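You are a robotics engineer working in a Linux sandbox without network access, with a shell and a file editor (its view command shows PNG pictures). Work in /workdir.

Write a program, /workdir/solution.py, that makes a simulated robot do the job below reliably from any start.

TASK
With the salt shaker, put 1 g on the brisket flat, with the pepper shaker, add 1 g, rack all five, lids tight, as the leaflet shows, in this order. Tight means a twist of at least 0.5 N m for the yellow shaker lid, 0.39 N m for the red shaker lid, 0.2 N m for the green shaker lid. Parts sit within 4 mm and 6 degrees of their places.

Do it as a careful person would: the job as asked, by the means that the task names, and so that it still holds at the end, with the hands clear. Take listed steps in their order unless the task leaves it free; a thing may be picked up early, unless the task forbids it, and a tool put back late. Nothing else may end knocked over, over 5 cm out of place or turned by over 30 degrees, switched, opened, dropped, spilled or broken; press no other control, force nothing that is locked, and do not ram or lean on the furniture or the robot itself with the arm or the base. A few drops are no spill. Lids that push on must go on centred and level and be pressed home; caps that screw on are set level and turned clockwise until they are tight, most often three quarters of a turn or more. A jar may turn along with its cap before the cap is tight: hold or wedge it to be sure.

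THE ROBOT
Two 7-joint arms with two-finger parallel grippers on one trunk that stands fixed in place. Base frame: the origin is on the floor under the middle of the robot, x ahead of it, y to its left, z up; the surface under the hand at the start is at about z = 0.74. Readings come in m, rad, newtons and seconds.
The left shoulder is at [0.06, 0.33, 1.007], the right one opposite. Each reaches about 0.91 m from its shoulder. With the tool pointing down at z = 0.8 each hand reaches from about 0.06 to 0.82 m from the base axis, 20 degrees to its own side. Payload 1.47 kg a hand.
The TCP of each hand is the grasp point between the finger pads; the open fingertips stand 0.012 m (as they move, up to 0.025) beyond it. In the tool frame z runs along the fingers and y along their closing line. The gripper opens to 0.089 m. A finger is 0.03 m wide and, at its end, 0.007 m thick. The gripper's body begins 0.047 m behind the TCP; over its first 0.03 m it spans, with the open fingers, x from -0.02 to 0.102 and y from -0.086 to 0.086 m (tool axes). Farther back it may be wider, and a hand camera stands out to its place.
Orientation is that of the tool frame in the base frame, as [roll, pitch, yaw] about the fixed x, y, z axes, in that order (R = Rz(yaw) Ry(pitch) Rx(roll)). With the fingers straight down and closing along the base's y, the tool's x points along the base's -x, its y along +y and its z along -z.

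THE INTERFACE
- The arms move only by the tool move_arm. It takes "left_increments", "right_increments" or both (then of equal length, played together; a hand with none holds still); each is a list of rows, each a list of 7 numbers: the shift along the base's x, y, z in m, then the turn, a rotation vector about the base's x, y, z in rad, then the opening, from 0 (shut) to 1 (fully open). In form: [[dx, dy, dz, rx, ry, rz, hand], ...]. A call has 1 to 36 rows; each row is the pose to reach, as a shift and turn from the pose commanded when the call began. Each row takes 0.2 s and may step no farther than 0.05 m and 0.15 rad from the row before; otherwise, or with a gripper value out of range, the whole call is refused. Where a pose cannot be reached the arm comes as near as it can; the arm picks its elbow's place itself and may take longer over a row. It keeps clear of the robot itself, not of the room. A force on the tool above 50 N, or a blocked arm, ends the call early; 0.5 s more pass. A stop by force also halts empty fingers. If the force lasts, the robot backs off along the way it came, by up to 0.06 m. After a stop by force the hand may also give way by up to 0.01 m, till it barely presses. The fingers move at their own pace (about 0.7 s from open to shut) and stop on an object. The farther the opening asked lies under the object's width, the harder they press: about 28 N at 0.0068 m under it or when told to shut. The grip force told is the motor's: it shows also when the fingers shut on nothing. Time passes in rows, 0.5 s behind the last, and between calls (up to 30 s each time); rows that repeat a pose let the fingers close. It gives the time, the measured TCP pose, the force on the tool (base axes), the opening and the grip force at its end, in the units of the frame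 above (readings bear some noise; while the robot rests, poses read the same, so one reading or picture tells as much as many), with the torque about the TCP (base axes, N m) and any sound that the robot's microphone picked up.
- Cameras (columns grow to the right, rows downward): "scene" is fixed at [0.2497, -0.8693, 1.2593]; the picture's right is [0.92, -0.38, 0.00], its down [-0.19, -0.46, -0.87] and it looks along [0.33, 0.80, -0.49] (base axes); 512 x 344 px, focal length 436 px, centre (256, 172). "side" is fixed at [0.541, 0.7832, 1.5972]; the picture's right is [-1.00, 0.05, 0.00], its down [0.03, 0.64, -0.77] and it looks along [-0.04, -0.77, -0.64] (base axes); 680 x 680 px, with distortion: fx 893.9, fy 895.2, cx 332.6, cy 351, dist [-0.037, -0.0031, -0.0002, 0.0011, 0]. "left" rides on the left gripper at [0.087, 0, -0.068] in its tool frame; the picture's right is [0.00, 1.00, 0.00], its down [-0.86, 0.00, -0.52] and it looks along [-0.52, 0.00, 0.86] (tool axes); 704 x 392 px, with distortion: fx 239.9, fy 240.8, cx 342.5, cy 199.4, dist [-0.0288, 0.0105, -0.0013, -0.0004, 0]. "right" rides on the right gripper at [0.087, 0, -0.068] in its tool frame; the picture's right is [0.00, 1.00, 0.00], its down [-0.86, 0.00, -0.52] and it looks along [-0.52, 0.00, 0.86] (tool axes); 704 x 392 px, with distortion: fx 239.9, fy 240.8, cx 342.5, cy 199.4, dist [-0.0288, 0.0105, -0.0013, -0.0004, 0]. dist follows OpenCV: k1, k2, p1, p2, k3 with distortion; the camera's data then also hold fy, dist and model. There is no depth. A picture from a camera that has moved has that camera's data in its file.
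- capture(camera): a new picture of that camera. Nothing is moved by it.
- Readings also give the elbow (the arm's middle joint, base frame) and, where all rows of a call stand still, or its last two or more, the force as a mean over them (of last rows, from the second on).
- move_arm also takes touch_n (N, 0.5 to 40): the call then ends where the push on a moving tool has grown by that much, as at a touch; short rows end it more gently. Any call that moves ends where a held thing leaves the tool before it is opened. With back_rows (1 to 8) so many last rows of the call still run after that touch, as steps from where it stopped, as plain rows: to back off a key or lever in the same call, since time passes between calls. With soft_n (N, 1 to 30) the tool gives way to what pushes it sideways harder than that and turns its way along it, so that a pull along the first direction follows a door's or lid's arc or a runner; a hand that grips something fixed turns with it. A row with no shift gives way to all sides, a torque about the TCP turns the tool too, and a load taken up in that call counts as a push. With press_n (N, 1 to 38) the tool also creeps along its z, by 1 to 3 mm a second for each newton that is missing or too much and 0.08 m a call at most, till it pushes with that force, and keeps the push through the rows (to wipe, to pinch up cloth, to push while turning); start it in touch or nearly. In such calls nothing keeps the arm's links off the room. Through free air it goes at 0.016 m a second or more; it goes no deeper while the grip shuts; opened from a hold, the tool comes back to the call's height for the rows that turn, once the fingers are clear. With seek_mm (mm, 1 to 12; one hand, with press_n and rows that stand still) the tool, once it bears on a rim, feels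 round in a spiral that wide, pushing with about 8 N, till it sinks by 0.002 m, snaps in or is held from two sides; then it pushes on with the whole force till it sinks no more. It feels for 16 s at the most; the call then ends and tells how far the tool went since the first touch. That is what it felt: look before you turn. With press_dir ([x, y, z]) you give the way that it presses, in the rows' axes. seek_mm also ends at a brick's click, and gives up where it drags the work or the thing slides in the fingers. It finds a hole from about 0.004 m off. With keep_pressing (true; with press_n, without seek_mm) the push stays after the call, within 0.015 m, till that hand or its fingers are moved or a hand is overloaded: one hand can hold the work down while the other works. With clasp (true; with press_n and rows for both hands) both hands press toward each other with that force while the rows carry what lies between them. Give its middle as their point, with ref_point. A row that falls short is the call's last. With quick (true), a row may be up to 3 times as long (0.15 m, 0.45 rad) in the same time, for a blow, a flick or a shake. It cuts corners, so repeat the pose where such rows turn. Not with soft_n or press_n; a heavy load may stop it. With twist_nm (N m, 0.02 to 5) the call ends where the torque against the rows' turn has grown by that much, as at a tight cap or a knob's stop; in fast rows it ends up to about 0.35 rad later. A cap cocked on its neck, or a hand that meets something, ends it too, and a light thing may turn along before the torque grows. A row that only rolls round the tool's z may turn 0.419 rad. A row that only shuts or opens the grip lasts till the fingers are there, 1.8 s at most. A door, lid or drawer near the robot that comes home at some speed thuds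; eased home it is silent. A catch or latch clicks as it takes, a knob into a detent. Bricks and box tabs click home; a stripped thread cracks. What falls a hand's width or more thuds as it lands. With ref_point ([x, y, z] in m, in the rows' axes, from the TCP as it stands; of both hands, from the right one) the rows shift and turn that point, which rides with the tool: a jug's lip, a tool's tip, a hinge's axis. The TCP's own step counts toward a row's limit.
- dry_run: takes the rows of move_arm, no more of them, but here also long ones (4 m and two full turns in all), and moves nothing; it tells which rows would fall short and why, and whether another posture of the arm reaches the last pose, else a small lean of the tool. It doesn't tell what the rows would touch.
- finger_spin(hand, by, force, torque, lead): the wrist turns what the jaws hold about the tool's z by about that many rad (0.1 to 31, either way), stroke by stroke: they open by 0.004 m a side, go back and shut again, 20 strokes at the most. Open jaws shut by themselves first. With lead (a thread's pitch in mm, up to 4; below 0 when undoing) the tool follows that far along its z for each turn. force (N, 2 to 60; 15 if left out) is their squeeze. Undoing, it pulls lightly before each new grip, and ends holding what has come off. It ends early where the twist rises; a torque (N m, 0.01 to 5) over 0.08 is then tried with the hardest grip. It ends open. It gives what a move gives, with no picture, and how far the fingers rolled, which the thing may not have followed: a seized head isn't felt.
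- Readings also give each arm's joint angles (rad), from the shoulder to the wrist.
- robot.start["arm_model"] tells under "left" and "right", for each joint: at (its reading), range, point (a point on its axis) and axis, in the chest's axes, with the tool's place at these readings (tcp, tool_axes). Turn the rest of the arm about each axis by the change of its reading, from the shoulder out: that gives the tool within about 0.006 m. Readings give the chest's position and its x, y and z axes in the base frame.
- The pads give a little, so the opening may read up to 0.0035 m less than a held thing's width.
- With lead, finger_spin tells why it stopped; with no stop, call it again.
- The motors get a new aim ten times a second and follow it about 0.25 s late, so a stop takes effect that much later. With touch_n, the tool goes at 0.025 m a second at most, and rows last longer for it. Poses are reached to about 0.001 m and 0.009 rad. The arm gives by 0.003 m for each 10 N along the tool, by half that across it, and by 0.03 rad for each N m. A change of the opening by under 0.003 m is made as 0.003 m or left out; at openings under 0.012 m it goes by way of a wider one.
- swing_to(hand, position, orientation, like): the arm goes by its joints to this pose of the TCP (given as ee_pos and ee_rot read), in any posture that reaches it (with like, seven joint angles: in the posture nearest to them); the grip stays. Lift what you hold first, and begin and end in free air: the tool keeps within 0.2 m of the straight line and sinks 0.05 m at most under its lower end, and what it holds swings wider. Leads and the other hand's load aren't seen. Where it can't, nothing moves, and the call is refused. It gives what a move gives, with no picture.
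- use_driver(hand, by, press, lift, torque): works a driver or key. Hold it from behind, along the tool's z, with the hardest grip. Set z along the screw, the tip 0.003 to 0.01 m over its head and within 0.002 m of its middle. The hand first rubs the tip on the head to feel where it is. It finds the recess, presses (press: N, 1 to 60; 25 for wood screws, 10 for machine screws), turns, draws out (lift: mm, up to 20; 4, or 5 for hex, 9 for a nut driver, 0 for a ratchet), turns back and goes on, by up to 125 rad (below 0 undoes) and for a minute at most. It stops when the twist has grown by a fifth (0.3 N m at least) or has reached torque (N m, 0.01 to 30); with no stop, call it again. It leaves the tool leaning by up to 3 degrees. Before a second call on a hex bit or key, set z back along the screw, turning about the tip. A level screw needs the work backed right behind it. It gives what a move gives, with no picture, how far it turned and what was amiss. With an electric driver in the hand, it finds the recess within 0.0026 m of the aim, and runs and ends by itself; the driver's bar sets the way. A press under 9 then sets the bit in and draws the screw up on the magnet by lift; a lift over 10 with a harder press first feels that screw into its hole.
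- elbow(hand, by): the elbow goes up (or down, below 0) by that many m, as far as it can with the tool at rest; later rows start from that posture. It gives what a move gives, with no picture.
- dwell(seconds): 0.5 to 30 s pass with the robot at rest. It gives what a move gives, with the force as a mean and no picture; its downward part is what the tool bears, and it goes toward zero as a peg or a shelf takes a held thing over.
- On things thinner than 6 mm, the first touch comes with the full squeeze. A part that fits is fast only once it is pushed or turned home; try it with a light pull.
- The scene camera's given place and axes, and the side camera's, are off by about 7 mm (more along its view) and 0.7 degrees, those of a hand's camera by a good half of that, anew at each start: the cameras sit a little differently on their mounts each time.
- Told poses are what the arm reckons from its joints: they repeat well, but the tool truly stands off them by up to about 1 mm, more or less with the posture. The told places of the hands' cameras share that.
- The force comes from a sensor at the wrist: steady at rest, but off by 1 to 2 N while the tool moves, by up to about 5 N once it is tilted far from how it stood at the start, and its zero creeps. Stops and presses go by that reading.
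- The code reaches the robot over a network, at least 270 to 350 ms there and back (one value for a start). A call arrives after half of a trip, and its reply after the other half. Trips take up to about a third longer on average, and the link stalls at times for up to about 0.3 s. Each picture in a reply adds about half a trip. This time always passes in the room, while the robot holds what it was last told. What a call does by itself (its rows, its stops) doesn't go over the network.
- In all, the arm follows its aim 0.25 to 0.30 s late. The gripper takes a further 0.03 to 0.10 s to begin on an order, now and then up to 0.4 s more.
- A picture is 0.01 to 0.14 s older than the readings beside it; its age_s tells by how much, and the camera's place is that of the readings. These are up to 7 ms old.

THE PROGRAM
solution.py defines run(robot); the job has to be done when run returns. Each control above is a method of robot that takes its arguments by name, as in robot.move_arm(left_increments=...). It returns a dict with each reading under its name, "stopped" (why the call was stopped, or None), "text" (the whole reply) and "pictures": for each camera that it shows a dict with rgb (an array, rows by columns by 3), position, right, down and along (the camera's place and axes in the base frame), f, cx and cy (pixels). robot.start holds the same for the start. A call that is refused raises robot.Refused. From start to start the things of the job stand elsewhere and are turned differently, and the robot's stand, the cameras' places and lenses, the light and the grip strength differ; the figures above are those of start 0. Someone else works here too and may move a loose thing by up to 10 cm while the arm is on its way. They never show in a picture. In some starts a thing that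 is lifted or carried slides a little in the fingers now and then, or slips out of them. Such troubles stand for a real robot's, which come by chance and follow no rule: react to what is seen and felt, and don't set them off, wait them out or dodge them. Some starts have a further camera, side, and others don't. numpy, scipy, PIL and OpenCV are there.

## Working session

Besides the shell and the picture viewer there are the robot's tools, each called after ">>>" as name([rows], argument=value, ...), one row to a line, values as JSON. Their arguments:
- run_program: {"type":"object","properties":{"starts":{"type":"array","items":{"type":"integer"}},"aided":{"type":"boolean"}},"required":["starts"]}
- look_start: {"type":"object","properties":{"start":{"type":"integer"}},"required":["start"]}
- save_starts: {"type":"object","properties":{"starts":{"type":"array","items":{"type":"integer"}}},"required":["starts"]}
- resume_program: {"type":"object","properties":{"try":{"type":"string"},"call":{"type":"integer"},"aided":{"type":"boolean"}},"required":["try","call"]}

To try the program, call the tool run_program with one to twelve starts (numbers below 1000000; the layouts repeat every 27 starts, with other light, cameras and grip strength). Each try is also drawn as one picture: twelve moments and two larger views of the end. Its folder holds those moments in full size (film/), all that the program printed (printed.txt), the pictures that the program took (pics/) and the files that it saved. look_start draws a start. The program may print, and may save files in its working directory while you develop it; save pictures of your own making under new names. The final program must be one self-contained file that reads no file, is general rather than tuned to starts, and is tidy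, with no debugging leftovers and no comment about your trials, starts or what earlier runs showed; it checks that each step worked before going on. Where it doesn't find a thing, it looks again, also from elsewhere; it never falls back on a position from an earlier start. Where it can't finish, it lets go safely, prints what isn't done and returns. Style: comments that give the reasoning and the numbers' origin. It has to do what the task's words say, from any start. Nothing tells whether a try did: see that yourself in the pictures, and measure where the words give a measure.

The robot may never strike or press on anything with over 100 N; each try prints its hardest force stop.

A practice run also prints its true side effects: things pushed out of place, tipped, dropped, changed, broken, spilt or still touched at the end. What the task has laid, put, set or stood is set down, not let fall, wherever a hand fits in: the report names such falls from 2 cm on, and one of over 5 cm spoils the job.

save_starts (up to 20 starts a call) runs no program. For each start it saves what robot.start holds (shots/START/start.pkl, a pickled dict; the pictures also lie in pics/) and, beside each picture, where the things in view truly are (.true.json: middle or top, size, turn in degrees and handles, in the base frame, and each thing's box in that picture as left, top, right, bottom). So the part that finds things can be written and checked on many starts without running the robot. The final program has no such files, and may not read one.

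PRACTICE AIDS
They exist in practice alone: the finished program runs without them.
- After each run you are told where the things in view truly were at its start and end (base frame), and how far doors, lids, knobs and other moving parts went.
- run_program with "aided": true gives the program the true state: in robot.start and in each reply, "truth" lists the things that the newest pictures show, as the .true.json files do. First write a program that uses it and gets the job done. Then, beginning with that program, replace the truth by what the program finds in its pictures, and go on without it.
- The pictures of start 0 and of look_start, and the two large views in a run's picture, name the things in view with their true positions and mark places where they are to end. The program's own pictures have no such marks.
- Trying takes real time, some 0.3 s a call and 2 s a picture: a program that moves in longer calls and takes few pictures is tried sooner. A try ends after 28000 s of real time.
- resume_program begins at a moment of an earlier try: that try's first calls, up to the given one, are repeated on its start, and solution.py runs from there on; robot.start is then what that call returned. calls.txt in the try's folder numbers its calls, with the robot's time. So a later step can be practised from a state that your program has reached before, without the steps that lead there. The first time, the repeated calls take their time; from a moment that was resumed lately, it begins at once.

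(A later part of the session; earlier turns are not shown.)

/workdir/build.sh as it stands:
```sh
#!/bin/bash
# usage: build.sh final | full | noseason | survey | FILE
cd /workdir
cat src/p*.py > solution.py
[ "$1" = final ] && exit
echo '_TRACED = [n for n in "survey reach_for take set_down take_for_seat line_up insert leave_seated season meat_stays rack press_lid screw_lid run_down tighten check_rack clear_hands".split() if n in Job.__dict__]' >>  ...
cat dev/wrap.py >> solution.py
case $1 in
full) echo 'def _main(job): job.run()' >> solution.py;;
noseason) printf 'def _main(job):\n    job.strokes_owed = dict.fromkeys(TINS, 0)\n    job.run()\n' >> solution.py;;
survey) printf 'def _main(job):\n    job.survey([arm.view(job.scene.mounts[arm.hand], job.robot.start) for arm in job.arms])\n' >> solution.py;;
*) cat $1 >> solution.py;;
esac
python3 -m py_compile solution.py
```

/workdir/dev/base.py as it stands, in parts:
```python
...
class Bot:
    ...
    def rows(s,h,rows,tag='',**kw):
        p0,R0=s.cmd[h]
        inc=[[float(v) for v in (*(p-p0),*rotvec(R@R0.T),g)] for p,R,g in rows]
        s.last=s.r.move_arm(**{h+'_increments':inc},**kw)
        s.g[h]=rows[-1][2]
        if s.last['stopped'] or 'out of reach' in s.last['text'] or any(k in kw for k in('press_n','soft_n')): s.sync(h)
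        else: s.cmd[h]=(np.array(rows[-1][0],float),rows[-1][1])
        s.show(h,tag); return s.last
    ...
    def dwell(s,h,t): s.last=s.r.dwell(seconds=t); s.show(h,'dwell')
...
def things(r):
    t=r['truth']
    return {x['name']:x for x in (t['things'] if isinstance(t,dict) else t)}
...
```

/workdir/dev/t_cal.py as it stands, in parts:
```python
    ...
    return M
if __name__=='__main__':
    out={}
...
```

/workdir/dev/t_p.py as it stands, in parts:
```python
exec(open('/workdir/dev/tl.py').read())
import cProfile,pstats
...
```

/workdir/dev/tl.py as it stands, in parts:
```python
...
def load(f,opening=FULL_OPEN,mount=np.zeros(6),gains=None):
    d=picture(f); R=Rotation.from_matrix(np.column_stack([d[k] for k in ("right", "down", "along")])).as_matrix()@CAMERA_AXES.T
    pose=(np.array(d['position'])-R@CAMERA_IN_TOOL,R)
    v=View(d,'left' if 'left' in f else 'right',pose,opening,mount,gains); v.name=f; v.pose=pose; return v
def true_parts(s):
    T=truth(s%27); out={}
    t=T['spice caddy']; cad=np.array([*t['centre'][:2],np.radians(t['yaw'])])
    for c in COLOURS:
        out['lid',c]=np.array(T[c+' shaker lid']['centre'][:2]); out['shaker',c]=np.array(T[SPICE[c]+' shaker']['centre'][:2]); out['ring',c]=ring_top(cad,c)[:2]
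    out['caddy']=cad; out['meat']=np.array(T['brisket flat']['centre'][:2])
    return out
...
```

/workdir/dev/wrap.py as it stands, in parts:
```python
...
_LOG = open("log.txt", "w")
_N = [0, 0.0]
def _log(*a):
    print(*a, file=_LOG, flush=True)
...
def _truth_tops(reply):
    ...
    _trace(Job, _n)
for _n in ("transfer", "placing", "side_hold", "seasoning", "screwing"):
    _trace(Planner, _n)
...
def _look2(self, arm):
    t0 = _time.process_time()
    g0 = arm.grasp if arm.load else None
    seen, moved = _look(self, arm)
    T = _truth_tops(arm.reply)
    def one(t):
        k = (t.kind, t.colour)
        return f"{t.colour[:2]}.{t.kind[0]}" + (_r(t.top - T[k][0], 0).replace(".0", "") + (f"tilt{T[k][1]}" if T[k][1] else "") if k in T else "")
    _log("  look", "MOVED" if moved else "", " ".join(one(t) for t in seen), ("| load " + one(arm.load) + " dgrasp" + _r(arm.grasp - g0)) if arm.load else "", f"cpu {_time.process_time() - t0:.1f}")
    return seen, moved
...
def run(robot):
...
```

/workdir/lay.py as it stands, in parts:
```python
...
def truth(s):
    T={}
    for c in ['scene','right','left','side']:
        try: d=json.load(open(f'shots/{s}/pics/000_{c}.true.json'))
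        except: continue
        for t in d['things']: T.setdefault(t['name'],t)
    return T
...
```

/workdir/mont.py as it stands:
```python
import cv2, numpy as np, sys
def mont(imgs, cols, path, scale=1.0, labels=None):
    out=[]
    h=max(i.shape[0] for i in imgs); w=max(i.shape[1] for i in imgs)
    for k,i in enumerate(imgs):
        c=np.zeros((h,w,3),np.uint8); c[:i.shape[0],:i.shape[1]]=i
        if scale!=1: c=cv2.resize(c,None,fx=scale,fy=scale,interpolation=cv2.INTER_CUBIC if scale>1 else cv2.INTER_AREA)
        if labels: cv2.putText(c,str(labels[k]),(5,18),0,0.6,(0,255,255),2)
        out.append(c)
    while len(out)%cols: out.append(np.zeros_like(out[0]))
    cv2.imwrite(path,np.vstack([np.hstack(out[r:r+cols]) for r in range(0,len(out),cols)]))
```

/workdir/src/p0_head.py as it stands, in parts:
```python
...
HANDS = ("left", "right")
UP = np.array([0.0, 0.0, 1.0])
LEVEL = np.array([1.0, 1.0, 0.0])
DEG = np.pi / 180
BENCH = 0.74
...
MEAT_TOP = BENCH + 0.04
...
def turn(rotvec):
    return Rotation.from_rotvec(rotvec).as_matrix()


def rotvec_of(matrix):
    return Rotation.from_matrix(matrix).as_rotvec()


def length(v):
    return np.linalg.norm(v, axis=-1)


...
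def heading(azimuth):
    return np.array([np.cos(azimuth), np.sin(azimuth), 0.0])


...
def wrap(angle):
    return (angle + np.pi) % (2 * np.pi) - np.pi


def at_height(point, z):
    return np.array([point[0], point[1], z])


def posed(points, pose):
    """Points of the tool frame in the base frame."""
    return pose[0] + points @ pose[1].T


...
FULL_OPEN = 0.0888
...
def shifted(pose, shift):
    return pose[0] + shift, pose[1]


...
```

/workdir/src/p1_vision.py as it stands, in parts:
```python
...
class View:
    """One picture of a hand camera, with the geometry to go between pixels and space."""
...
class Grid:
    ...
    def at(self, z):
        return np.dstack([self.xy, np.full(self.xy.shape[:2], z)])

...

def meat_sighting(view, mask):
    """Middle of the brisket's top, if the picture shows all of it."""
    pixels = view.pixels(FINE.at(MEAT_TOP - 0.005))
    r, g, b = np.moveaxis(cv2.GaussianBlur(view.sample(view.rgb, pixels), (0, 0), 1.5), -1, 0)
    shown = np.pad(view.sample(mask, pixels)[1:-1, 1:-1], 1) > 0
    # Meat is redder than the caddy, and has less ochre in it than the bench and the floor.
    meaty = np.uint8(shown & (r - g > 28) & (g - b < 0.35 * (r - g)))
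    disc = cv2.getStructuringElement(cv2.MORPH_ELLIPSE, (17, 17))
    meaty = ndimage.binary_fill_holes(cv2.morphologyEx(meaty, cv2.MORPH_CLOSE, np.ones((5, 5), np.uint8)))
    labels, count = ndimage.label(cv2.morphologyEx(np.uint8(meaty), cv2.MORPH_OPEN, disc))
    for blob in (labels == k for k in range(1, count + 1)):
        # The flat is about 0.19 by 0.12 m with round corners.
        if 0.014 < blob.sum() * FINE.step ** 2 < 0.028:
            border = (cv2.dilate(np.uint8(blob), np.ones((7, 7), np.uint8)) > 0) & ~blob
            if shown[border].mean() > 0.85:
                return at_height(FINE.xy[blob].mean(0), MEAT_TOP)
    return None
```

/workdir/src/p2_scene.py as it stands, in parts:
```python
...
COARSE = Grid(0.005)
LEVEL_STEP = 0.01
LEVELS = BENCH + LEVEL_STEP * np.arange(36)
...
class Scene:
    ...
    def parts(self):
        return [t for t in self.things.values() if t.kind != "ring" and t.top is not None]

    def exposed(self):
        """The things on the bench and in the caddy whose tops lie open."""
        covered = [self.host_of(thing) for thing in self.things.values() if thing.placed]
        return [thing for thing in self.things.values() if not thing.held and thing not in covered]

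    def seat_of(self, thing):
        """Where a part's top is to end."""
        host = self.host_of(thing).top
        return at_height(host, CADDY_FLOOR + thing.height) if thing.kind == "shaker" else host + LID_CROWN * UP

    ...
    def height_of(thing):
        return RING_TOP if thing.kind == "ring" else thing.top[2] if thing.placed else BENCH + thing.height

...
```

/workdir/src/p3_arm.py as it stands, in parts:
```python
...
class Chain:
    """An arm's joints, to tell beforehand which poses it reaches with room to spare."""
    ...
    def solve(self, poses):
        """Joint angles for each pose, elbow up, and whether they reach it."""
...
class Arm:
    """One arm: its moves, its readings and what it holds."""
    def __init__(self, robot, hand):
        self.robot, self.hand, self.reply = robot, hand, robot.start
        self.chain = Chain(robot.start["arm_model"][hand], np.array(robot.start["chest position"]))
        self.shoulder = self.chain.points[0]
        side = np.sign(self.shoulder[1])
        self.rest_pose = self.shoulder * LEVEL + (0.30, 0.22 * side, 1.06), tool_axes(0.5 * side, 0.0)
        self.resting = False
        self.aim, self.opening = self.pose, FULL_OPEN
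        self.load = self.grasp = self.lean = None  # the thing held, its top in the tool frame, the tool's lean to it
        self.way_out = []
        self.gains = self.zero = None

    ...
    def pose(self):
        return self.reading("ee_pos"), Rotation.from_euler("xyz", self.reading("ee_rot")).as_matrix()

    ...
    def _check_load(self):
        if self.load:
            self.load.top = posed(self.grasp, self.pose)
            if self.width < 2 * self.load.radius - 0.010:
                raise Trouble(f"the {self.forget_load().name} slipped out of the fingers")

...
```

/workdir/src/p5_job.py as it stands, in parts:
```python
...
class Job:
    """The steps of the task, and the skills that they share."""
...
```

>>> run_program(starts=[1,3,4,6,7,8,9,10])

```text
start 1: the program ran to its end; ended at 10 s after 4 calls; force stops 0; side effects: none; picture: runs/020_start1/film.png
truly, at the start (base frame, m): salt shaker middle [0.543, -0.158, 0.787], turned 168.0 degrees; brisket flat middle [0.605, -0.318, 0.761]; pepper shaker middle [0.402, -0.156, 0.787], turned 89.0 degrees; spice caddy middle [0.675, -0.067, 0.757], turned -94.0 degrees; garlic shaker middle [0.5, 0.176, 0.79], turned -160.0 degrees; paprika shaker middle [0.525, -0.044, 0.79], turned -61.0 degrees; thyme shaker middle [0.851, 0.168, 0.79], turned -93.0 degrees; white shaker lid middle [0.486, 0.087, 0.748], turned -80.0 degrees; black shaker lid middle [0.601, 0.132, 0.748], turned -101.0 degrees; yellow shaker lid middle [0.731, 0.208, 0.748], turned -84.0 degrees; red shaker lid middle [0.695, 0.127, 0.748], turned -104.0 degrees; green shaker lid middle [0.792, 0.135, 0.748], turned -87.0 degrees; small sheet pan middle [0.613, -0.316, 0.749], turned -88.0 degrees
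truly, at the end (base frame, m): salt shaker middle [0.543, -0.158, 0.787], turned 168.0 degrees; brisket flat middle [0.605, -0.318, 0.761]; pepper shaker middle [0.402, -0.156, 0.787], turned 89.0 degrees; spice caddy middle [0.675, -0.067, 0.757], turned -94.0 degrees; garlic shaker middle [0.5, 0.176, 0.79], turned -160.0 degrees; paprika shaker middle [0.525, -0.044, 0.79], turned -61.0 degrees; thyme shaker middle [0.851, 0.168, 0.79], turned -93.0 degrees; white shaker lid middle [0.486, 0.087, 0.748], turned -80.0 degrees; black shaker lid middle [0.601, 0.132, 0.748], turned -101.0 degrees; yellow shaker lid middle [0.731, 0.208, 0.748], turned -84.0 degrees; red shaker lid middle [0.695, 0.127, 0.748], turned -104.0 degrees; green shaker lid middle [0.792, 0.135, 0.748], turned -87.0 degrees; skewer crown middle [0.615, 0.43, 0.757], turned -90.0 degrees; charcoal basket middle [0.432, -0.605, 0.77], turned 0.0 degrees; steel skewer middle [0.715, 0.356, 0.818], turned -90.0 degrees; steel skewer middle [0.715, 0.418, 0.818], turned -90.0 degrees
CRASH line 1259, in survey
    views.append(arm.view(self.scene.mounts[arm.hand]))
                 ~~~~~~~~^^^^^^^^^^^^^^^^^^^^^^^^^^^^^
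  File "solution.py", line 857, in view
    self.reply = reply or self.robot.capture(camera=self.hand)
                          ~~~~~~~~~~~~~~~~~~^^^^^^^^^^^^^^^^^^
  File "solution.py", line 1765, in call
    _N[1] = r["time"]
            ~^^^^^^^^
KeyError: 'time'

start 3: the program ran to its end; ended at 10 s after 4 calls; force stops 0; side effects: none; picture: runs/020_start3/film.png
truly, at the start (base frame, m): salt shaker middle [0.449, 0.012, 0.787], turned 1.0 degrees; brisket flat middle [0.62, -0.307, 0.761]; pepper shaker middle [0.428, -0.185, 0.787], turned -95.0 degrees; spice caddy middle [0.655, -0.045, 0.757], turned -74.0 degrees; garlic shaker middle [0.607, 0.332, 0.79], turned 116.0 degrees; paprika shaker middle [0.38, 0.081, 0.79], turned -81.0 degrees; thyme shaker middle [0.815, 0.251, 0.79], turned 119.0 degrees; white shaker lid middle [0.476, 0.207, 0.748], turned -67.0 degrees; black shaker lid middle [0.561, 0.135, 0.748], turned -96.0 degrees; yellow shaker lid middle [0.732, 0.211, 0.748], turned -104.0 degrees; red shaker lid middle [0.637, 0.167, 0.748], turned -99.0 degrees; green shaker lid middle [0.762, 0.134, 0.748], turned -93.0 degrees; skewer crown middle [0.615, 0.43, 0.757], turned -90.0 degrees; steel skewer middle [0.715, 0.356, 0.818], turned -90.0 degrees; small sheet pan middle [0.628, -0.306, 0.749], turned -91.0 degrees; steel skewer middle [0.715, 0.418, 0.818], turned -90.0 degrees
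truly, at the end (base frame, m): salt shaker middle [0.449, 0.012, 0.787], turned 1.0 degrees; brisket flat middle [0.62, -0.307, 0.761]; pepper shaker middle [0.428, -0.185, 0.787], turned -95.0 degrees; spice caddy middle [0.655, -0.045, 0.757], turned -74.0 degrees; garlic shaker middle [0.607, 0.332, 0.79], turned 116.0 degrees; paprika shaker middle [0.38, 0.081, 0.79], turned -81.0 degrees; thyme shaker middle [0.815, 0.251, 0.79], turned 119.0 degrees; white shaker lid middle [0.476, 0.207, 0.748], turned -67.0 degrees; black shaker lid middle [0.561, 0.135, 0.748], turned -96.0 degrees; yellow shaker lid middle [0.732, 0.211, 0.748], turned -104.0 degrees; red shaker lid middle [0.637, 0.167, 0.748], turned -99.0 degrees; green shaker lid middle [0.762, 0.134, 0.748], turned -93.0 degrees; skewer crown middle [0.615, 0.43, 0.757], turned -90.0 degrees; charcoal basket middle [0.432, -0.605, 0.77], turned 0.0 degrees; steel skewer middle [0.715, 0.356, 0.818], turned -90.0 degrees; steel skewer middle [0.715, 0.418, 0.818], turned -90.0 degrees
CRASH line 1259, in survey
    views.append(arm.view(self.scene.mounts[arm.hand]))
                 ~~~~~~~~^^^^^^^^^^^^^^^^^^^^^^^^^^^^^
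  File "solution.py", line 857, in view
    self.reply = reply or self.robot.capture(camera=self.hand)
                          ~~~~~~~~~~~~~~~~~~^^^^^^^^^^^^^^^^^^
  File "solution.py", line 1765, in call
    _N[1] = r["time"]
            ~^^^^^^^^
KeyError: 'time'

start 4: the program ran to its end; ended at 9 s after 4 calls; force stops 0; side effects: none; picture: runs/020_start4/film.png
truly, at the start (base frame, m): salt shaker middle [0.53, -0.112, 0.787], turned 166.0 degrees; brisket flat middle [0.606, -0.377, 0.761]; pepper shaker middle [0.417, -0.281, 0.787], turned 172.0 degrees; spice caddy middle [0.693, -0.08, 0.757], turned -95.0 degrees; garlic shaker middle [0.444, 0.12, 0.79], turned -32.0 degrees; paprika shaker middle [0.83, 0.187, 0.79], turned 24.0 degrees; thyme shaker middle [0.518, 0.243, 0.79], turned -160.0 degrees; white shaker lid middle [0.536, 0.006, 0.748], turned -104.0 degrees; black shaker lid middle [0.539, 0.089, 0.748], turned -93.0 degrees; yellow shaker lid middle [0.743, 0.151, 0.748], turned -100.0 degrees; red shaker lid middle [0.667, 0.148, 0.748], turned -79.0 degrees; green shaker lid middle [0.759, 0.079, 0.748], turned -89.0 degrees; skewer pan middle [0.613, 0.58, 0.752], turned -90.0 degrees; small sheet pan middle [0.613, -0.375, 0.749], turned -91.0 degrees; zucchini slice middle [0.598, 0.73, 0.76], turned 7.0 degrees; skewer crown middle [0.615, 0.38, 0.757], turned -90.0 degrees
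truly, at the end (base frame, m): salt shaker middle [0.53, -0.112, 0.787], turned 166.0 degrees; brisket flat middle [0.606, -0.377, 0.761]; pepper shaker middle [0.417, -0.281, 0.787], turned 172.0 degrees; spice caddy middle [0.693, -0.08, 0.757], turned -95.0 degrees; garlic shaker middle [0.444, 0.12, 0.79], turned -32.0 degrees; paprika shaker middle [0.83, 0.187, 0.79], turned 24.0 degrees; thyme shaker middle [0.518, 0.243, 0.79], turned -160.0 degrees; white shaker lid middle [0.536, 0.006, 0.748], turned -104.0 degrees; black shaker lid middle [0.539, 0.089, 0.748], turned -93.0 degrees; yellow shaker lid middle [0.743, 0.151, 0.748], turned -100.0 degrees; red shaker lid middle [0.667, 0.148, 0.748], turned -79.0 degrees; green shaker lid middle [0.759, 0.079, 0.748], turned -89.0 degrees; skewer crown middle [0.615, 0.38, 0.757], turned -90.0 degrees; steel skewer middle [0.715, 0.306, 0.818], turned -90.0 degrees; steel skewer middle [0.715, 0.368, 0.818], turned -90.0 degrees; charcoal basket middle [0.432, -0.655, 0.77], turned 0.0 degrees
CRASH line 1259, in survey
    views.append(arm.view(self.scene.mounts[arm.hand]))
                 ~~~~~~~~^^^^^^^^^^^^^^^^^^^^^^^^^^^^^
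  File "solution.py", line 857, in view
    self.reply = reply or self.robot.capture(camera=self.hand)
                          ~~~~~~~~~~~~~~~~~~^^^^^^^^^^^^^^^^^^
  File "solution.py", line 1765, in call
    _N[1] = r["time"]
            ~^^^^^^^^
KeyError: 'time'

start 6: the program ran to its end; ended at 10 s after 4 calls; force stops 0; side effects: none; picture: runs/020_start6/film.png
truly, at the start (base frame, m): salt shaker middle [0.443, 0.097, 0.787], turned 11.0 degrees; brisket flat middle [0.61, -0.404, 0.761]; pepper shaker middle [0.413, -0.215, 0.787], turned -124.0 degrees; spice caddy middle [0.689, -0.152, 0.757], turned -94.0 degrees; garlic shaker middle [0.499, -0.045, 0.79], turned 8.0 degrees; paprika shaker middle [0.63, 0.237, 0.79], turned -16.0 degrees; thyme shaker middle [0.519, -0.19, 0.79], turned 160.0 degrees; white shaker lid middle [0.492, 0.034, 0.748], turned -76.0 degrees; black shaker lid middle [0.579, 0.089, 0.748], turned -106.0 degrees; yellow shaker lid middle [0.755, 0.106, 0.748], turned -91.0 degrees; red shaker lid middle [0.673, 0.154, 0.748], turned -72.0 degrees; green shaker lid middle [0.686, 0.028, 0.748], turned -74.0 degrees; skewer crown middle [0.615, 0.33, 0.757], turned -90.0 degrees; steel skewer middle [0.715, 0.256, 0.818], turned -90.0 degrees; small sheet pan middle [0.617, -0.402, 0.749], turned -84.0 degrees; steel skewer middle [0.715, 0.318, 0.818], turned -90.0 degrees
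truly, at the end (base frame, m): salt shaker middle [0.443, 0.097, 0.787], turned 11.0 degrees; brisket flat middle [0.61, -0.404, 0.761]; pepper shaker middle [0.413, -0.215, 0.787], turned -124.0 degrees; spice caddy middle [0.689, -0.152, 0.757], turned -94.0 degrees; garlic shaker middle [0.499, -0.045, 0.79], turned 8.0 degrees; paprika shaker middle [0.63, 0.237, 0.79], turned -16.0 degrees; thyme shaker middle [0.519, -0.19, 0.79], turned 160.0 degrees; white shaker lid middle [0.492, 0.034, 0.748], turned -76.0 degrees; black shaker lid middle [0.579, 0.089, 0.748], turned -106.0 degrees; yellow shaker lid middle [0.755, 0.106, 0.748], turned -91.0 degrees; red shaker lid middle [0.673, 0.154, 0.748], turned -72.0 degrees; green shaker lid middle [0.686, 0.028, 0.748], turned -74.0 degrees; skewer crown middle [0.615, 0.33, 0.757], turned -90.0 degrees; steel skewer middle [0.715, 0.318, 0.818], turned -90.0 degrees; steel skewer middle [0.715, 0.256, 0.818], turned -90.0 degrees; steel skewer middle [0.715, 0.38, 0.818], turned -90.0 degrees
CRASH line 1259, in survey
    views.append(arm.view(self.scene.mounts[arm.hand]))
                 ~~~~~~~~^^^^^^^^^^^^^^^^^^^^^^^^^^^^^
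  File "solution.py", line 857, in view
    self.reply = reply or self.robot.capture(camera=self.hand)
                          ~~~~~~~~~~~~~~~~~~^^^^^^^^^^^^^^^^^^
  File "solution.py", line 1765, in call
    _N[1] = r["time"]
            ~^^^^^^^^
KeyError: 'time'

start 7: the program ran to its end; ended at 10 s after 4 calls; force stops 0; side effects: none; picture: runs/020_start7/film.png
truly, at the start (base frame, m): salt shaker middle [0.455, -0.312, 0.787], turned 156.0 degrees; brisket flat middle [0.631, -0.501, 0.761]; pepper shaker middle [0.375, -0.176, 0.787], turned -2.0 degrees; spice caddy middle [0.677, -0.227, 0.757], turned -91.0 degrees; garlic shaker middle [0.746, 0.137, 0.79], turned -106.0 degrees; paprika shaker middle [0.47, -0.085, 0.79], turned 107.0 degrees; thyme shaker middle [0.548, -0.098, 0.79], turned -53.0 degrees; white shaker lid middle [0.486, 0.008, 0.748], turned -79.0 degrees; black shaker lid middle [0.567, 0.013, 0.748], turned -105.0 degrees; yellow shaker lid middle [0.773, 0.061, 0.748], turned -75.0 degrees; red shaker lid middle [0.701, 0.028, 0.748], turned -97.0 degrees; green shaker lid middle [0.77, -0.022, 0.748], turned -90.0 degrees; skewer crown middle [0.615, 0.28, 0.757], turned -90.0 degrees; steel skewer middle [0.715, 0.206, 0.818], turned -90.0 degrees; steel skewer middle [0.715, 0.268, 0.818], turned -90.0 degrees; steel skewer middle [0.715, 0.33, 0.818], turned -90.0 degrees
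truly, at the end (base frame, m): salt shaker middle [0.455, -0.312, 0.787], turned 156.0 degrees; brisket flat middle [0.631, -0.501, 0.761]; pepper shaker middle [0.375, -0.176, 0.787], turned -2.0 degrees; spice caddy middle [0.677, -0.227, 0.757], turned -91.0 degrees; garlic shaker middle [0.746, 0.137, 0.79], turned -106.0 degrees; paprika shaker middle [0.47, -0.085, 0.79], turned 107.0 degrees; thyme shaker middle [0.548, -0.098, 0.79], turned -53.0 degrees; white shaker lid middle [0.486, 0.008, 0.748], turned -79.0 degrees; black shaker lid middle [0.567, 0.013, 0.748], turned -105.0 degrees; yellow shaker lid middle [0.773, 0.061, 0.748], turned -75.0 degrees; red shaker lid middle [0.701, 0.028, 0.748], turned -97.0 degrees; green shaker lid middle [0.77, -0.022, 0.748], turned -90.0 degrees; skewer crown middle [0.615, 0.28, 0.757], turned -90.0 degrees; steel skewer middle [0.715, 0.33, 0.818], turned -90.0 degrees; steel skewer middle [0.715, 0.268, 0.818], turned -90.0 degrees; steel skewer middle [0.715, 0.206, 0.818], turned -90.0 degrees
CRASH line 1259, in survey
    views.append(arm.view(self.scene.mounts[arm.hand]))
                 ~~~~~~~~^^^^^^^^^^^^^^^^^^^^^^^^^^^^^
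  File "solution.py", line 857, in view
    self.reply = reply or self.robot.capture(camera=self.hand)
                          ~~~~~~~~~~~~~~~~~~^^^^^^^^^^^^^^^^^^
  File "solution.py", line 1765, in call
    _N[1] = r["time"]
            ~^^^^^^^^
KeyError: 'time'

start 8: the program ran to its end; ended at 10 s after 4 calls; force stops 0; side effects: none; picture: runs/020_start8/film.png
truly, at the start (base frame, m): salt shaker middle [0.381, -0.12, 0.787], turned 97.0 degrees; brisket flat middle [0.565, -0.401, 0.761]; pepper shaker middle [0.519, -0.205, 0.787], turned 149.0 degrees; spice caddy middle [0.694, -0.107, 0.757], turned -96.0 degrees; garlic shaker middle [0.465, 0.055, 0.79], turned -155.0 degrees; paprika shaker middle [0.579, 0.26, 0.79], turned -59.0 degrees; thyme shaker middle [0.819, 0.167, 0.79], turned 174.0 degrees; white shaker lid middle [0.548, 0.058, 0.748], turned -113.0 degrees; black shaker lid middle [0.562, 0.16, 0.748], turned -90.0 degrees; yellow shaker lid middle [0.71, 0.234, 0.748], turned -69.0 degrees; red shaker lid middle [0.657, 0.145, 0.748], turned -113.0 degrees; green shaker lid middle [0.753, 0.081, 0.748], turned -84.0 degrees; small sheet pan middle [0.573, -0.4, 0.749], turned -93.0 degrees; skewer crown middle [0.615, 0.38, 0.757], turned -90.0 degrees; steel skewer middle [0.715, 0.306, 0.818], turned -90.0 degrees
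truly, at the end (base frame, m): salt shaker middle [0.381, -0.12, 0.787], turned 97.0 degrees; brisket flat middle [0.565, -0.401, 0.761]; pepper shaker middle [0.519, -0.205, 0.787], turned 149.0 degrees; spice caddy middle [0.694, -0.107, 0.757], turned -96.0 degrees; garlic shaker middle [0.465, 0.055, 0.79], turned -155.0 degrees; paprika shaker middle [0.579, 0.26, 0.79], turned -59.0 degrees; thyme shaker middle [0.819, 0.167, 0.79], turned 174.0 degrees; white shaker lid middle [0.548, 0.058, 0.748], turned -113.0 degrees; black shaker lid middle [0.562, 0.16, 0.748], turned -90.0 degrees; yellow shaker lid middle [0.71, 0.234, 0.748], turned -69.0 degrees; red shaker lid middle [0.657, 0.145, 0.748], turned -113.0 degrees; green shaker lid middle [0.753, 0.081, 0.748], turned -84.0 degrees; skewer crown middle [0.615, 0.38, 0.757], turned -90.0 degrees; steel skewer middle [0.715, 0.306, 0.818], turned -90.0 degrees; steel skewer middle [0.715, 0.368, 0.818], turned -90.0 degrees; charcoal basket middle [0.432, -0.655, 0.77], turned 0.0 degrees
CRASH line 1259, in survey
    views.append(arm.view(self.scene.mounts[arm.hand]))
                 ~~~~~~~~^^^^^^^^^^^^^^^^^^^^^^^^^^^^^
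  File "solution.py", line 857, in view
    self.reply = reply or self.robot.capture(camera=self.hand)
                          ~~~~~~~~~~~~~~~~~~^^^^^^^^^^^^^^^^^^
  File "solution.py", line 1765, in call
    _N[1] = r["time"]
            ~^^^^^^^^
KeyError: 'time'

start 9: the program ran to its end; ended at 10 s after 4 calls; force stops 0; side effects: none; picture: runs/020_start9/film.png
truly, at the start (base frame, m): salt shaker middle [0.502, -0.04, 0.787], turned 37.0 degrees; brisket flat middle [0.615, -0.344, 0.761]; pepper shaker middle [0.465, -0.162, 0.787], turned 49.0 degrees; spice caddy middle [0.693, -0.052, 0.757], turned -94.0 degrees; garlic shaker middle [0.454, 0.052, 0.79], turned -116.0 degrees; paprika shaker middle [0.672, 0.171, 0.79], turned -125.0 degrees; thyme shaker middle [0.787, 0.297, 0.79], turned -18.0 degrees; white shaker lid middle [0.575, 0.113, 0.748], turned -100.0 degrees; black shaker lid middle [0.517, 0.198, 0.748], turned -77.0 degrees; yellow shaker lid middle [0.745, 0.21, 0.748], turned -90.0 degrees; red shaker lid middle [0.662, 0.239, 0.748], turned -79.0 degrees; green shaker lid middle [0.836, 0.144, 0.748], turned -84.0 degrees; small sheet pan middle [0.623, -0.343, 0.749], turned -93.0 degrees; skewer crown middle [0.615, 0.43, 0.757], turned -90.0 degrees; steel skewer middle [0.715, 0.356, 0.818], turned -90.0 degrees; steel skewer middle [0.715, 0.418, 0.818], turned -90.0 degrees
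truly, at the end (base frame, m): salt shaker middle [0.502, -0.04, 0.787], turned 37.0 degrees; brisket flat middle [0.615, -0.344, 0.761]; pepper shaker middle [0.465, -0.162, 0.787], turned 49.0 degrees; spice caddy middle [0.693, -0.052, 0.757], turned -94.0 degrees; garlic shaker middle [0.454, 0.052, 0.79], turned -116.0 degrees; paprika shaker middle [0.672, 0.171, 0.79], turned -125.0 degrees; thyme shaker middle [0.787, 0.297, 0.79], turned -18.0 degrees; white shaker lid middle [0.575, 0.113, 0.748], turned -100.0 degrees; black shaker lid middle [0.517, 0.198, 0.748], turned -77.0 degrees; yellow shaker lid middle [0.745, 0.21, 0.748], turned -90.0 degrees; red shaker lid middle [0.662, 0.239, 0.748], turned -79.0 degrees; green shaker lid middle [0.836, 0.144, 0.748], turned -84.0 degrees; skewer crown middle [0.615, 0.43, 0.757], turned -90.0 degrees; charcoal basket middle [0.432, -0.605, 0.77], turned 0.0 degrees; steel skewer middle [0.715, 0.356, 0.818], turned -90.0 degrees; steel skewer middle [0.715, 0.418, 0.818], turned -90.0 degrees
CRASH line 1259, in survey
    views.append(arm.view(self.scene.mounts[arm.hand]))
                 ~~~~~~~~^^^^^^^^^^^^^^^^^^^^^^^^^^^^^
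  File "solution.py", line 857, in view
    self.reply = reply or self.robot.capture(camera=self.hand)
                          ~~~~~~~~~~~~~~~~~~^^^^^^^^^^^^^^^^^^
  File "solution.py", line 1765, in call
    _N[1] = r["time"]
            ~^^^^^^^^
KeyError: 'time'

start 10: the program ran to its end; ended at 10 s after 4 calls; force stops 0; side effects: none; picture: runs/020_start10/film.png
truly, at the start (base frame, m): salt shaker middle [0.403, -0.052, 0.787], turned 45.0 degrees; brisket flat middle [0.553, -0.413, 0.761]; pepper shaker middle [0.549, -0.209, 0.787], turned 2.0 degrees; spice caddy middle [0.687, -0.153, 0.757], turned -97.0 degrees; garlic shaker middle [0.416, -0.161, 0.79], turned 92.0 degrees; paprika shaker middle [0.693, 0.182, 0.79], turned -92.0 degrees; thyme shaker middle [0.483, 0.147, 0.79], turned -136.0 degrees; white shaker lid middle [0.496, -0.018, 0.748], turned -108.0 degrees; black shaker lid middle [0.574, 0.121, 0.748], turned -75.0 degrees; yellow shaker lid middle [0.69, 0.026, 0.748], turned -102.0 degrees; red shaker lid middle [0.694, 0.115, 0.748], turned -75.0 degrees; green shaker lid middle [0.773, 0.05, 0.748], turned -88.0 degrees; small sheet pan middle [0.56, -0.411, 0.749], turned -80.0 degrees; skewer crown middle [0.615, 0.33, 0.757], turned -90.0 degrees; steel skewer middle [0.715, 0.256, 0.818], turned -90.0 degrees; steel skewer middle [0.715, 0.318, 0.818], turned -90.0 degrees
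truly, at the end (base frame, m): salt shaker middle [0.403, -0.052, 0.787], turned 45.0 degrees; brisket flat middle [0.553, -0.413, 0.761]; pepper shaker middle [0.549, -0.209, 0.787], turned 2.0 degrees; spice caddy middle [0.687, -0.153, 0.757], turned -97.0 degrees; garlic shaker middle [0.416, -0.161, 0.79], turned 92.0 degrees; paprika shaker middle [0.693, 0.182, 0.79], turned -92.0 degrees; thyme shaker middle [0.483, 0.147, 0.79], turned -136.0 degrees; white shaker lid middle [0.496, -0.018, 0.748], turned -108.0 degrees; black shaker lid middle [0.574, 0.121, 0.748], turned -75.0 degrees; yellow shaker lid middle [0.69, 0.026, 0.748], turned -102.0 degrees; red shaker lid middle [0.694, 0.115, 0.748], turned -75.0 degrees; green shaker lid middle [0.773, 0.05, 0.748], turned -88.0 degrees; skewer crown middle [0.615, 0.33, 0.757], turned -90.0 degrees; steel skewer middle [0.715, 0.318, 0.818], turned -90.0 degrees; steel skewer middle [0.715, 0.256, 0.818], turned -90.0 degrees; steel skewer middle [0.715, 0.38, 0.818], turned -90.0 degrees
CRASH line 1259, in survey
    views.append(arm.view(self.scene.mounts[arm.hand]))
                 ~~~~~~~~^^^^^^^^^^^^^^^^^^^^^^^^^^^^^
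  File "solution.py", line 857, in view
    self.reply = reply or self.robot.capture(camera=self.hand)
                          ~~~~~~~~~~~~~~~~~~^^^^^^^^^^^^^^^^^^
  File "solution.py", line 1765, in call
    _N[1] = r["time"]
            ~^^^^^^^^
KeyError: 'time'
```

```bash
cd /workdir; cat runs/020_start1/log.txt | head -8; cat > dev/m_keys.py <<'E'
def _main(job):
    r = job.robot._robot.capture(camera="left")
    _log(list(r), r["text"][:600], {k: list(v) for k, v in r["pictures"].items()})
    r = job.robot._robot.dwell(seconds=0.5)
    _log(list(r), r["text"][:900])
    r = job.robot._robot.dry_run(left_increments=[[0,0,0.05,0,0,0,1],[0.6,0,0.05,0,0,0,1]])
    _log(list(r), r["text"][:900])
E
./build.sh dev/m_keys.py
```

```text
> survey _ t0
  1 swin r n0 t3.8 p[360.1,-550.0,1059.8] F[0.2,-0.2,0.2] M[0.03,0.04,0.01] w88.7    q[-0.61,-0.36,-0.02,2.14,-0.01,1.37,-0.12]
  2 swin l n0 t8.0 p[499.3,299.6,1019.7] F[0.3,-0.2,0.2] M[0.02,0.05,0.0] w88.7    q[0.07,-0.48,0.01,2.56,-0.07,0.52,0.13]
  3 move l n2 t9.2 p[499.4,299.6,1019.7] F[0.3,-0.2,0.1] M[0.02,0.05,0.0] w88.7    
Traceback (most recent call last):
  File "solution.py", line 1820, in run
    _main(job)
    ~~~~~^^^^^
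```

>>> run_program(starts=[1], aided=true)

```text
start 1: the program ran to its end; ended at 2 s after 3 calls; force stops 0; side effects: none; picture: runs/021_start1/film.png
truly, at the start (base frame, m): salt shaker middle [0.543, -0.158, 0.787], turned 168.0 degrees; brisket flat middle [0.605, -0.318, 0.761]; pepper shaker middle [0.402, -0.156, 0.787], turned 89.0 degrees; spice caddy middle [0.675, -0.067, 0.757], turned -94.0 degrees; garlic shaker middle [0.5, 0.176, 0.79], turned -160.0 degrees; paprika shaker middle [0.525, -0.044, 0.79], turned -61.0 degrees; thyme shaker middle [0.851, 0.168, 0.79], turned -93.0 degrees; white shaker lid middle [0.486, 0.087, 0.748], turned -80.0 degrees; black shaker lid middle [0.601, 0.132, 0.748], turned -101.0 degrees; yellow shaker lid middle [0.731, 0.208, 0.748], turned -84.0 degrees; red shaker lid middle [0.695, 0.127, 0.748], turned -104.0 degrees; green shaker lid middle [0.792, 0.135, 0.748], turned -87.0 degrees; small sheet pan middle [0.613, -0.316, 0.749], turned -88.0 degrees
truly, at the end (base frame, m): salt shaker middle [0.543, -0.158, 0.787], turned 168.0 degrees; brisket flat middle [0.605, -0.318, 0.761]; pepper shaker middle [0.402, -0.156, 0.787], turned 89.0 degrees; spice caddy middle [0.675, -0.067, 0.757], turned -94.0 degrees; garlic shaker middle [0.5, 0.176, 0.79], turned -160.0 degrees; paprika shaker middle [0.525, -0.044, 0.79], turned -61.0 degrees; thyme shaker middle [0.851, 0.168, 0.79], turned -93.0 degrees; white shaker lid middle [0.486, 0.087, 0.748], turned -80.0 degrees; black shaker lid middle [0.601, 0.132, 0.748], turned -101.0 degrees; yellow shaker lid middle [0.731, 0.208, 0.748], turned -84.0 degrees; red shaker lid middle [0.695, 0.127, 0.748], turned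 -104.0 degrees; green shaker lid middle [0.792, 0.135, 0.748], turned -87.0 degrees; small sheet pan middle [0.613, -0.316, 0.749], turned -88.0 degrees
```

```bash
cd /workdir; cat runs/021_start1/log.txt
```

```text
['stopped', 'text', 'taken', 'truth', 'pictures'] taken {'left': ['position', 'right', 'down', 'along', 'f', 'cx', 'cy', 'fy', 'dist', 'model', 'age_s', 'rgb']}
['stopped', 'text', 'time', 'left_ee_pos', 'left_ee_rot', 'left_ft_force', 'left_mean force', 'left_moment', 'left_gripper_width', 'left_grip_force', 'left_joint angles', 'left_elbow', 'right_ee_pos', 'right_ee_rot', 'right_ft_force', 'right_mean force', 'right_moment', 'right_gripper_width', 'right_grip_force', 'right_joint angles', 'right_elbow', 'chest position', 'chest axes', 'truth', 'pictures'] time: 1.7
left_ee_pos: [0.4322, 0.1657, 1.0738]
left_ee_rot: [-3.141, 0.0, -3.14]
left_ft_force: [0.0, -0.1, 0.2]
left_mean force: [0.0, 0.0, 0.0]
left_moment: [0.02, -0.01, 0.0]
left_gripper_width: 0.0887
left_grip_force: 0.0
left_joint angles: [0.689, -0.253, -0.237, 1.99, -0.059, 1.398, -2.672]
left_elbow: [0.0489, 0.3552, 1.303]
right_ee_pos: [0.3972, -0.2378, 1.0392]
right_ee_rot: [-3.141, 0.0, -3.142]
right_ft_force: [0.1, -0.1, 0.2]
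right_mean force: [-0.02, -0.05, 0.01]
right_moment: [0.02, 0.02, 0.0]
right_gripper_width: 0.0887
right_grip_force: 0.0
right_joint angles: [1.323, -0.695, -0.784, 2.231, -0.473, 1.459, -2.414]
right_elbow: [0.057, -0.4931, 1.2559]
chest position: [0.0001, -0.0, 1.0069]
chest axes: [[1.0, 0.0, 0.0], [0.0, 1.0, 0.0], [0.0, 0.0, 1.0]]
['stopped', 'text', 'left hand would fall short', 'truth', 'pictures'] left hand would fall short: row 2 (row 2: the arm is stretched; short by 0.381 m and 0.0 rad; no clear posture reaches the last pose from here)
END t 0.0
```

```bash
cd /workdir; python3 - <<'E'
import re
p='src/p3_arm.py'; s=open(p).read()
s=s.replace('''        self.reply = reply or self.robot.capture(camera=self.hand)
        self._check_load()
        view = View(self.reply["pictures"][self.hand], self.hand, self.pose, self.width, mount, self.gains)
''','''        picture = (reply or self.robot.capture(camera=self.hand))["pictures"][self.hand]
        view = View(picture, self.hand, self.pose, self.width, mount, self.gains)
''')
open(p,'w').write(s)
p='dev/wrap.py'; s=open(p).read()
s=s.replace('''            _N[1] = r["time"]
''','''            if name == "capture":
                _LAST[:] = [r]
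                _PICS[0] += 1
                _log(f"  {_N[0]} capture {hand} #{_PICS[0]}")
                return r
            _N[1] = r["time"]
''').replace('_N = [0, 0.0]','_N = [0, 0.0]\n_LAST, _PICS = [{}], [0]').replace('T = _truth_tops(arm.reply)','T = _truth_tops(_LAST[0])')
open(p,'w').write(s)
E
cat > dev/mock.py <<'E'
exec(open('/workdir/dev/tl.py').read())
class Refused(Exception): pass
class Mock:
    Refused=Refused
    def __init__(s,k):
        s.start=pickle.load(open(f'shots/{k}/start.pkl','rb')); st=s.start
        s.chain={h:Chain(st['arm_model'][h],np.array(st['chest position'])) for h in HANDS}
        s.pose={h:(np.array(st[h+'_ee_pos']),Rotation.from_euler('xyz',st[h+'_ee_rot']).as_matrix()) for h in HANDS}
        s.cmd=dict(s.pose); s.q={h:np.array(st[h+'_joint angles']) for h in HANDS}; s.w={h:FULL_OPEN for h in HANDS}
        s.t=0; s.calls=0; s.pics=0; s.job=None; s.notes=[]
    def reply(s,stopped=None,text=''):
        s.calls+=1; s.t+=0.9
        r={'stopped':stopped,'text':text,'time':s.t}
        for h in HANDS:
            r.update({h+'_ee_pos':s.pose[h][0],h+'_ee_rot':Rotation.from_matrix(s.pose[h][1]).as_euler('xyz'),h+'_ft_force':np.zeros(3),h+'_moment':np.zeros(3),h+'_gripper_width':s.w[h],h+'_joint angles':s.q[h]})
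        return r
    def poses(s,h,rows): return [(s.cmd[h][0]+np.array(r[:3]),turn(r[3:6])@s.cmd[h][1]) for r in rows]
    def dry_run(s,**kw):
        h='left' if 'left_increments' in kw else 'right'; rows=kw[h+'_increments']
        if len(rows)>36: raise Refused('dry rows %d'%len(rows))
        ps=[s.cmd[h]]+s.poses(h,rows)
        tot=sum(length(rotvec_of(a[1]@b[1].T)) for a,b in zip(ps,ps[1:]))
        if tot>4*np.pi: raise Refused('dry turns')
        return {'text':'ok'}
    def move_arm(s,touch_n=None,quick=False,**kw):
        h='left' if 'left_increments' in kw else 'right'; rows=kw[h+'_increments']; assert 1<=len(rows)<=36
        ps=s.poses(h,rows); prev=s.cmd[h]; m=3 if quick else 1
        for p,r in zip(ps,rows):
            assert 0<=r[6]<=1
            if length(p[0]-prev[0])>0.05*m+1e-9 or length(rotvec_of(p[1]@prev[1].T))>0.15*m: raise Refused(f'row {length(p[0]-prev[0])} {length(rotvec_of(p[1]@prev[1].T))}')
            s.t+=max(0.2,length(p[0]-prev[0])/0.025 if touch_n else 0); prev=p
        q,ok=s.chain[h].solve(ps)
        if not ok.all(): s.notes.append(f'unreached {sys._getframe(3).f_code.co_name}/{sys._getframe(2).f_code.co_name} {ps[np.argmin(ok)][0]}')
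        s.q[h]=q[-1]; s.pose[h]=s.cmd[h]=ps[-1]; stopped=None; text=''
        arm=s.job.arms[HANDS.index(h)]; sc=s.job.scene
        w=rows[-1][6]*FULL_OPEN
        near=[t for t in sc.parts() if length((t.top-ps[-1][0])*LEVEL)<0.03 and abs(t.top[2]-ps[-1][0][2])<0.06]
        near=[arm.load] if arm.load else near
        s.w[h]=max([w]+[2*t.radius-0.001 for t in near])
        if touch_n and arm.load:
            t=arm.load; top=posed(arm.grasp,ps[-1]); seat=sc.seat_of(t)
            z=seat[2]+(0.004 if t.kind=='lid' else 0) if length((top-seat)*LEVEL)<0.004 else BENCH+t.height
            if top[2]<z: s.pose[h]=s.cmd[h]=shifted(ps[-1],(z-top[2])*UP); stopped='touch'
        if sys._getframe(3).f_code.co_name=='press_lid': text='heard: snap'
        return s.reply(stopped,text)
    def swing_to(s,hand,position,orientation,like):
        p=(np.array(position),Rotation.from_euler('xyz',orientation).as_matrix()); q,ok=s.chain[hand].solve([p])
        if not ok[0]: s.notes.append(f'swing unreached {p[0]}')
        s.t+=1+np.abs(q[0]-s.q[hand]).max(); s.q[hand]=q[0]; s.pose[hand]=s.cmd[hand]=p
        return s.reply()
    def dwell(s,seconds): s.t+=seconds-0.5; return s.reply()
def analytic(sc,k):
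    T=truth(k); TP=true_parts(k)
    for key,t in sc.things.items(): t.top=at_height(TP[key],sc.height_of(t))
    sc.caddy=TP['caddy']; sc.meat=at_height(TP['meat'],MEAT_TOP)
    crown=T.get('skewer crown'); dx,dy=(crown['centre'][0]-0.615,crown['centre'][1]-0.28) if crown else (0,0.15)
    P=COARSE.at(BENCH); X,Y=P[...,0],P[...,1]; H=np.zeros(X.shape)
    H[(X>0.795+dx)&(X<0.98+dx)&((np.abs(Y+0.25-dy)<0.215)|(Y>0.255+dy+0.05))]=0.35
    for j in range(3): H[np.hypot(X-0.715-dx,Y-0.206-dy-0.062*j)<0.02]=0.16
    H[np.hypot(X-0.615-dx,Y-0.28-dy)<0.055]=0.04
    H[(Y<-0.72+dy)&(X>0.3)]=0.07
    pan=T.get('small sheet pan'); c=pan['centre'] if pan else sc.meat; a=np.radians(pan['yaw'] if pan else -90)
    u=(P-np.array(c))@heading(a); v=(P-np.array(c))@heading(a+np.pi/2); H[(np.abs(u)<0.145)&(np.abs(v)<0.105)]=0.041
    solid=(LEVELS-BENCH<H[...,None])
    room=ndimage.distance_transform_edt(~solid,sampling=(COARSE.step,COARSE.step,LEVEL_STEP)); sc.room=np.float32(np.where(solid,-0.004,room+0.002))
def mock_run(k,verbose=False):
    m=Mock(k); job=m.job=Job(m); sc=job.scene; out=[]; way=[None,0]
    def view(self,mount,reply=None): m.pics+=1; m.t+=0.5; return None
    Arm.view=view
    def take_in(views):
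        if sc.room is None: analytic(sc,k)
        return []
    sc.take_in=take_in; sc.watch=lambda v: sc.exposed(); job.see_load=lambda a,v: None
    class V:
        def clear_above(s,*a): return None
    def wrench(self,point,count=1):
        if way[0] is None: return 9*UP,np.zeros(3)
        way[1]+=0.05; return 10*UP-5*way[0],way[1]*UP
    Arm.wrench=wrench
    tighten=job.tighten
    def t2(hold,w,goal):
        way[:]=[w,0]; r=tighten(hold,w,goal); way[0]=None; return r
    job.tighten=t2
    globals()['meat_sighting']=lambda v,mask: None
    def view(self,mount,reply=None): m.pics+=1; m.t+=0.5; return V()
    Arm.view=view
    cpu={}
    for n in ('transfer','placing','side_hold','seasoning','screwing'):
        def wrapf(f,n):
            def g(*a):
                t0=time.time(); r=f(*a); cpu[n]=cpu.get(n,0)+time.time()-t0
                h=r[0] if isinstance(r,tuple) else r
                nm=(a[0].name if isinstance(a[0],Thing) else a[0].load.name)
                if r is None: out.append(f'NONE-{n}({nm})')
                elif isinstance(h,Hold) and (verbose or h.cost>2.5 or n=='screwing'): out.append(f"{n[:5]}:{nm[:3]}{nm.split()[1][0]}/{h.arm.hand[0]}{h.lean/DEG:.0f}/c{h.cost:.1f}"+(f'/sp{(r[1][0]-r[1][1])/DEG:.0f}' if n=='screwing' else ''))
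                return r
            return g
        setattr(job.planner,n,wrapf(getattr(job.planner,n),n))
    t0=time.time(); job.run()
    print(k,f't{m.t:.0f} calls{m.calls} pics{m.pics} cpu{time.time()-t0:.0f}',{n:round(v) for n,v in cpu.items()},' '.join(out),m.notes[:4],flush=True)
    return job
if __name__=='__main__':
    for k in map(int,sys.argv[1:]): mock_run(k,len(sys.argv)==2)
E
timeout 500 python3 dev/mock.py 0
```

```text
Trouble: no hand gets at the yellow lid
Trouble: no hand gets at the yellow lid
Trouble: no hand gets at the yellow lid
Trouble: no hand gets at the yellow lid
Trouble: no hand gets at the yellow lid
Stopped, no hand gets at the yellow lid.  Not done: screw on the yellow lid, rack the pepper, rack the salt, press on the black lid, press on the white lid, the last check.
0 t837 calls333 pics98 cpu32 {'side_hold': 0, 'seasoning': 0, 'placing': 1, 'transfer': 20, 'screwing': 1} side_:sals/r65/c1.3 placi:sals/r65/c1.3 side_:peps/r65/c1.9 placi:peps/r65/c1.9 trans:thys/r15/c0.1 placi:thys/r15/c0.7 trans:paps/r25/c0.0 placi:paps/r25/c0.8 trans:gars/l35/c0.0 placi:gars/l35/c1.6 trans:grel/r45/c0.5 placi:grel/r45/c0.6 screw:grel/r0/c0.7/sp75 trans:redl/r25/c0.0 placi:redl/r25/c0.9 screw:redl/r35/c2.7/sp150 NONE-transfer(yellow lid) NONE-transfer(yellow lid) NONE-transfer(yellow lid) NONE-transfer(yellow lid) NONE-transfer(yellow lid) NONE-transfer(yellow lid) NONE-transfer(yellow lid) NONE-transfer(yellow lid) NONE-transfer(yellow lid) NONE-transfer(yellow lid) NONE-transfer(yellow lid) NONE-transfer(yellow lid) NONE-transfer(yellow lid) NONE-transfer(yellow lid) NONE-transfer(yellow lid) ['unreached attempt/season [ 0.5927 -0.4686  0.9537]', 'unreached attempt/season [ 0.5985 -0.5259  0.92  ]', 'unreached attempt/season [ 0.5915 -0.5315  0.97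  ]', 'unreached attempt/season [ 0.5915 -0.5315  0.92  ]']
```

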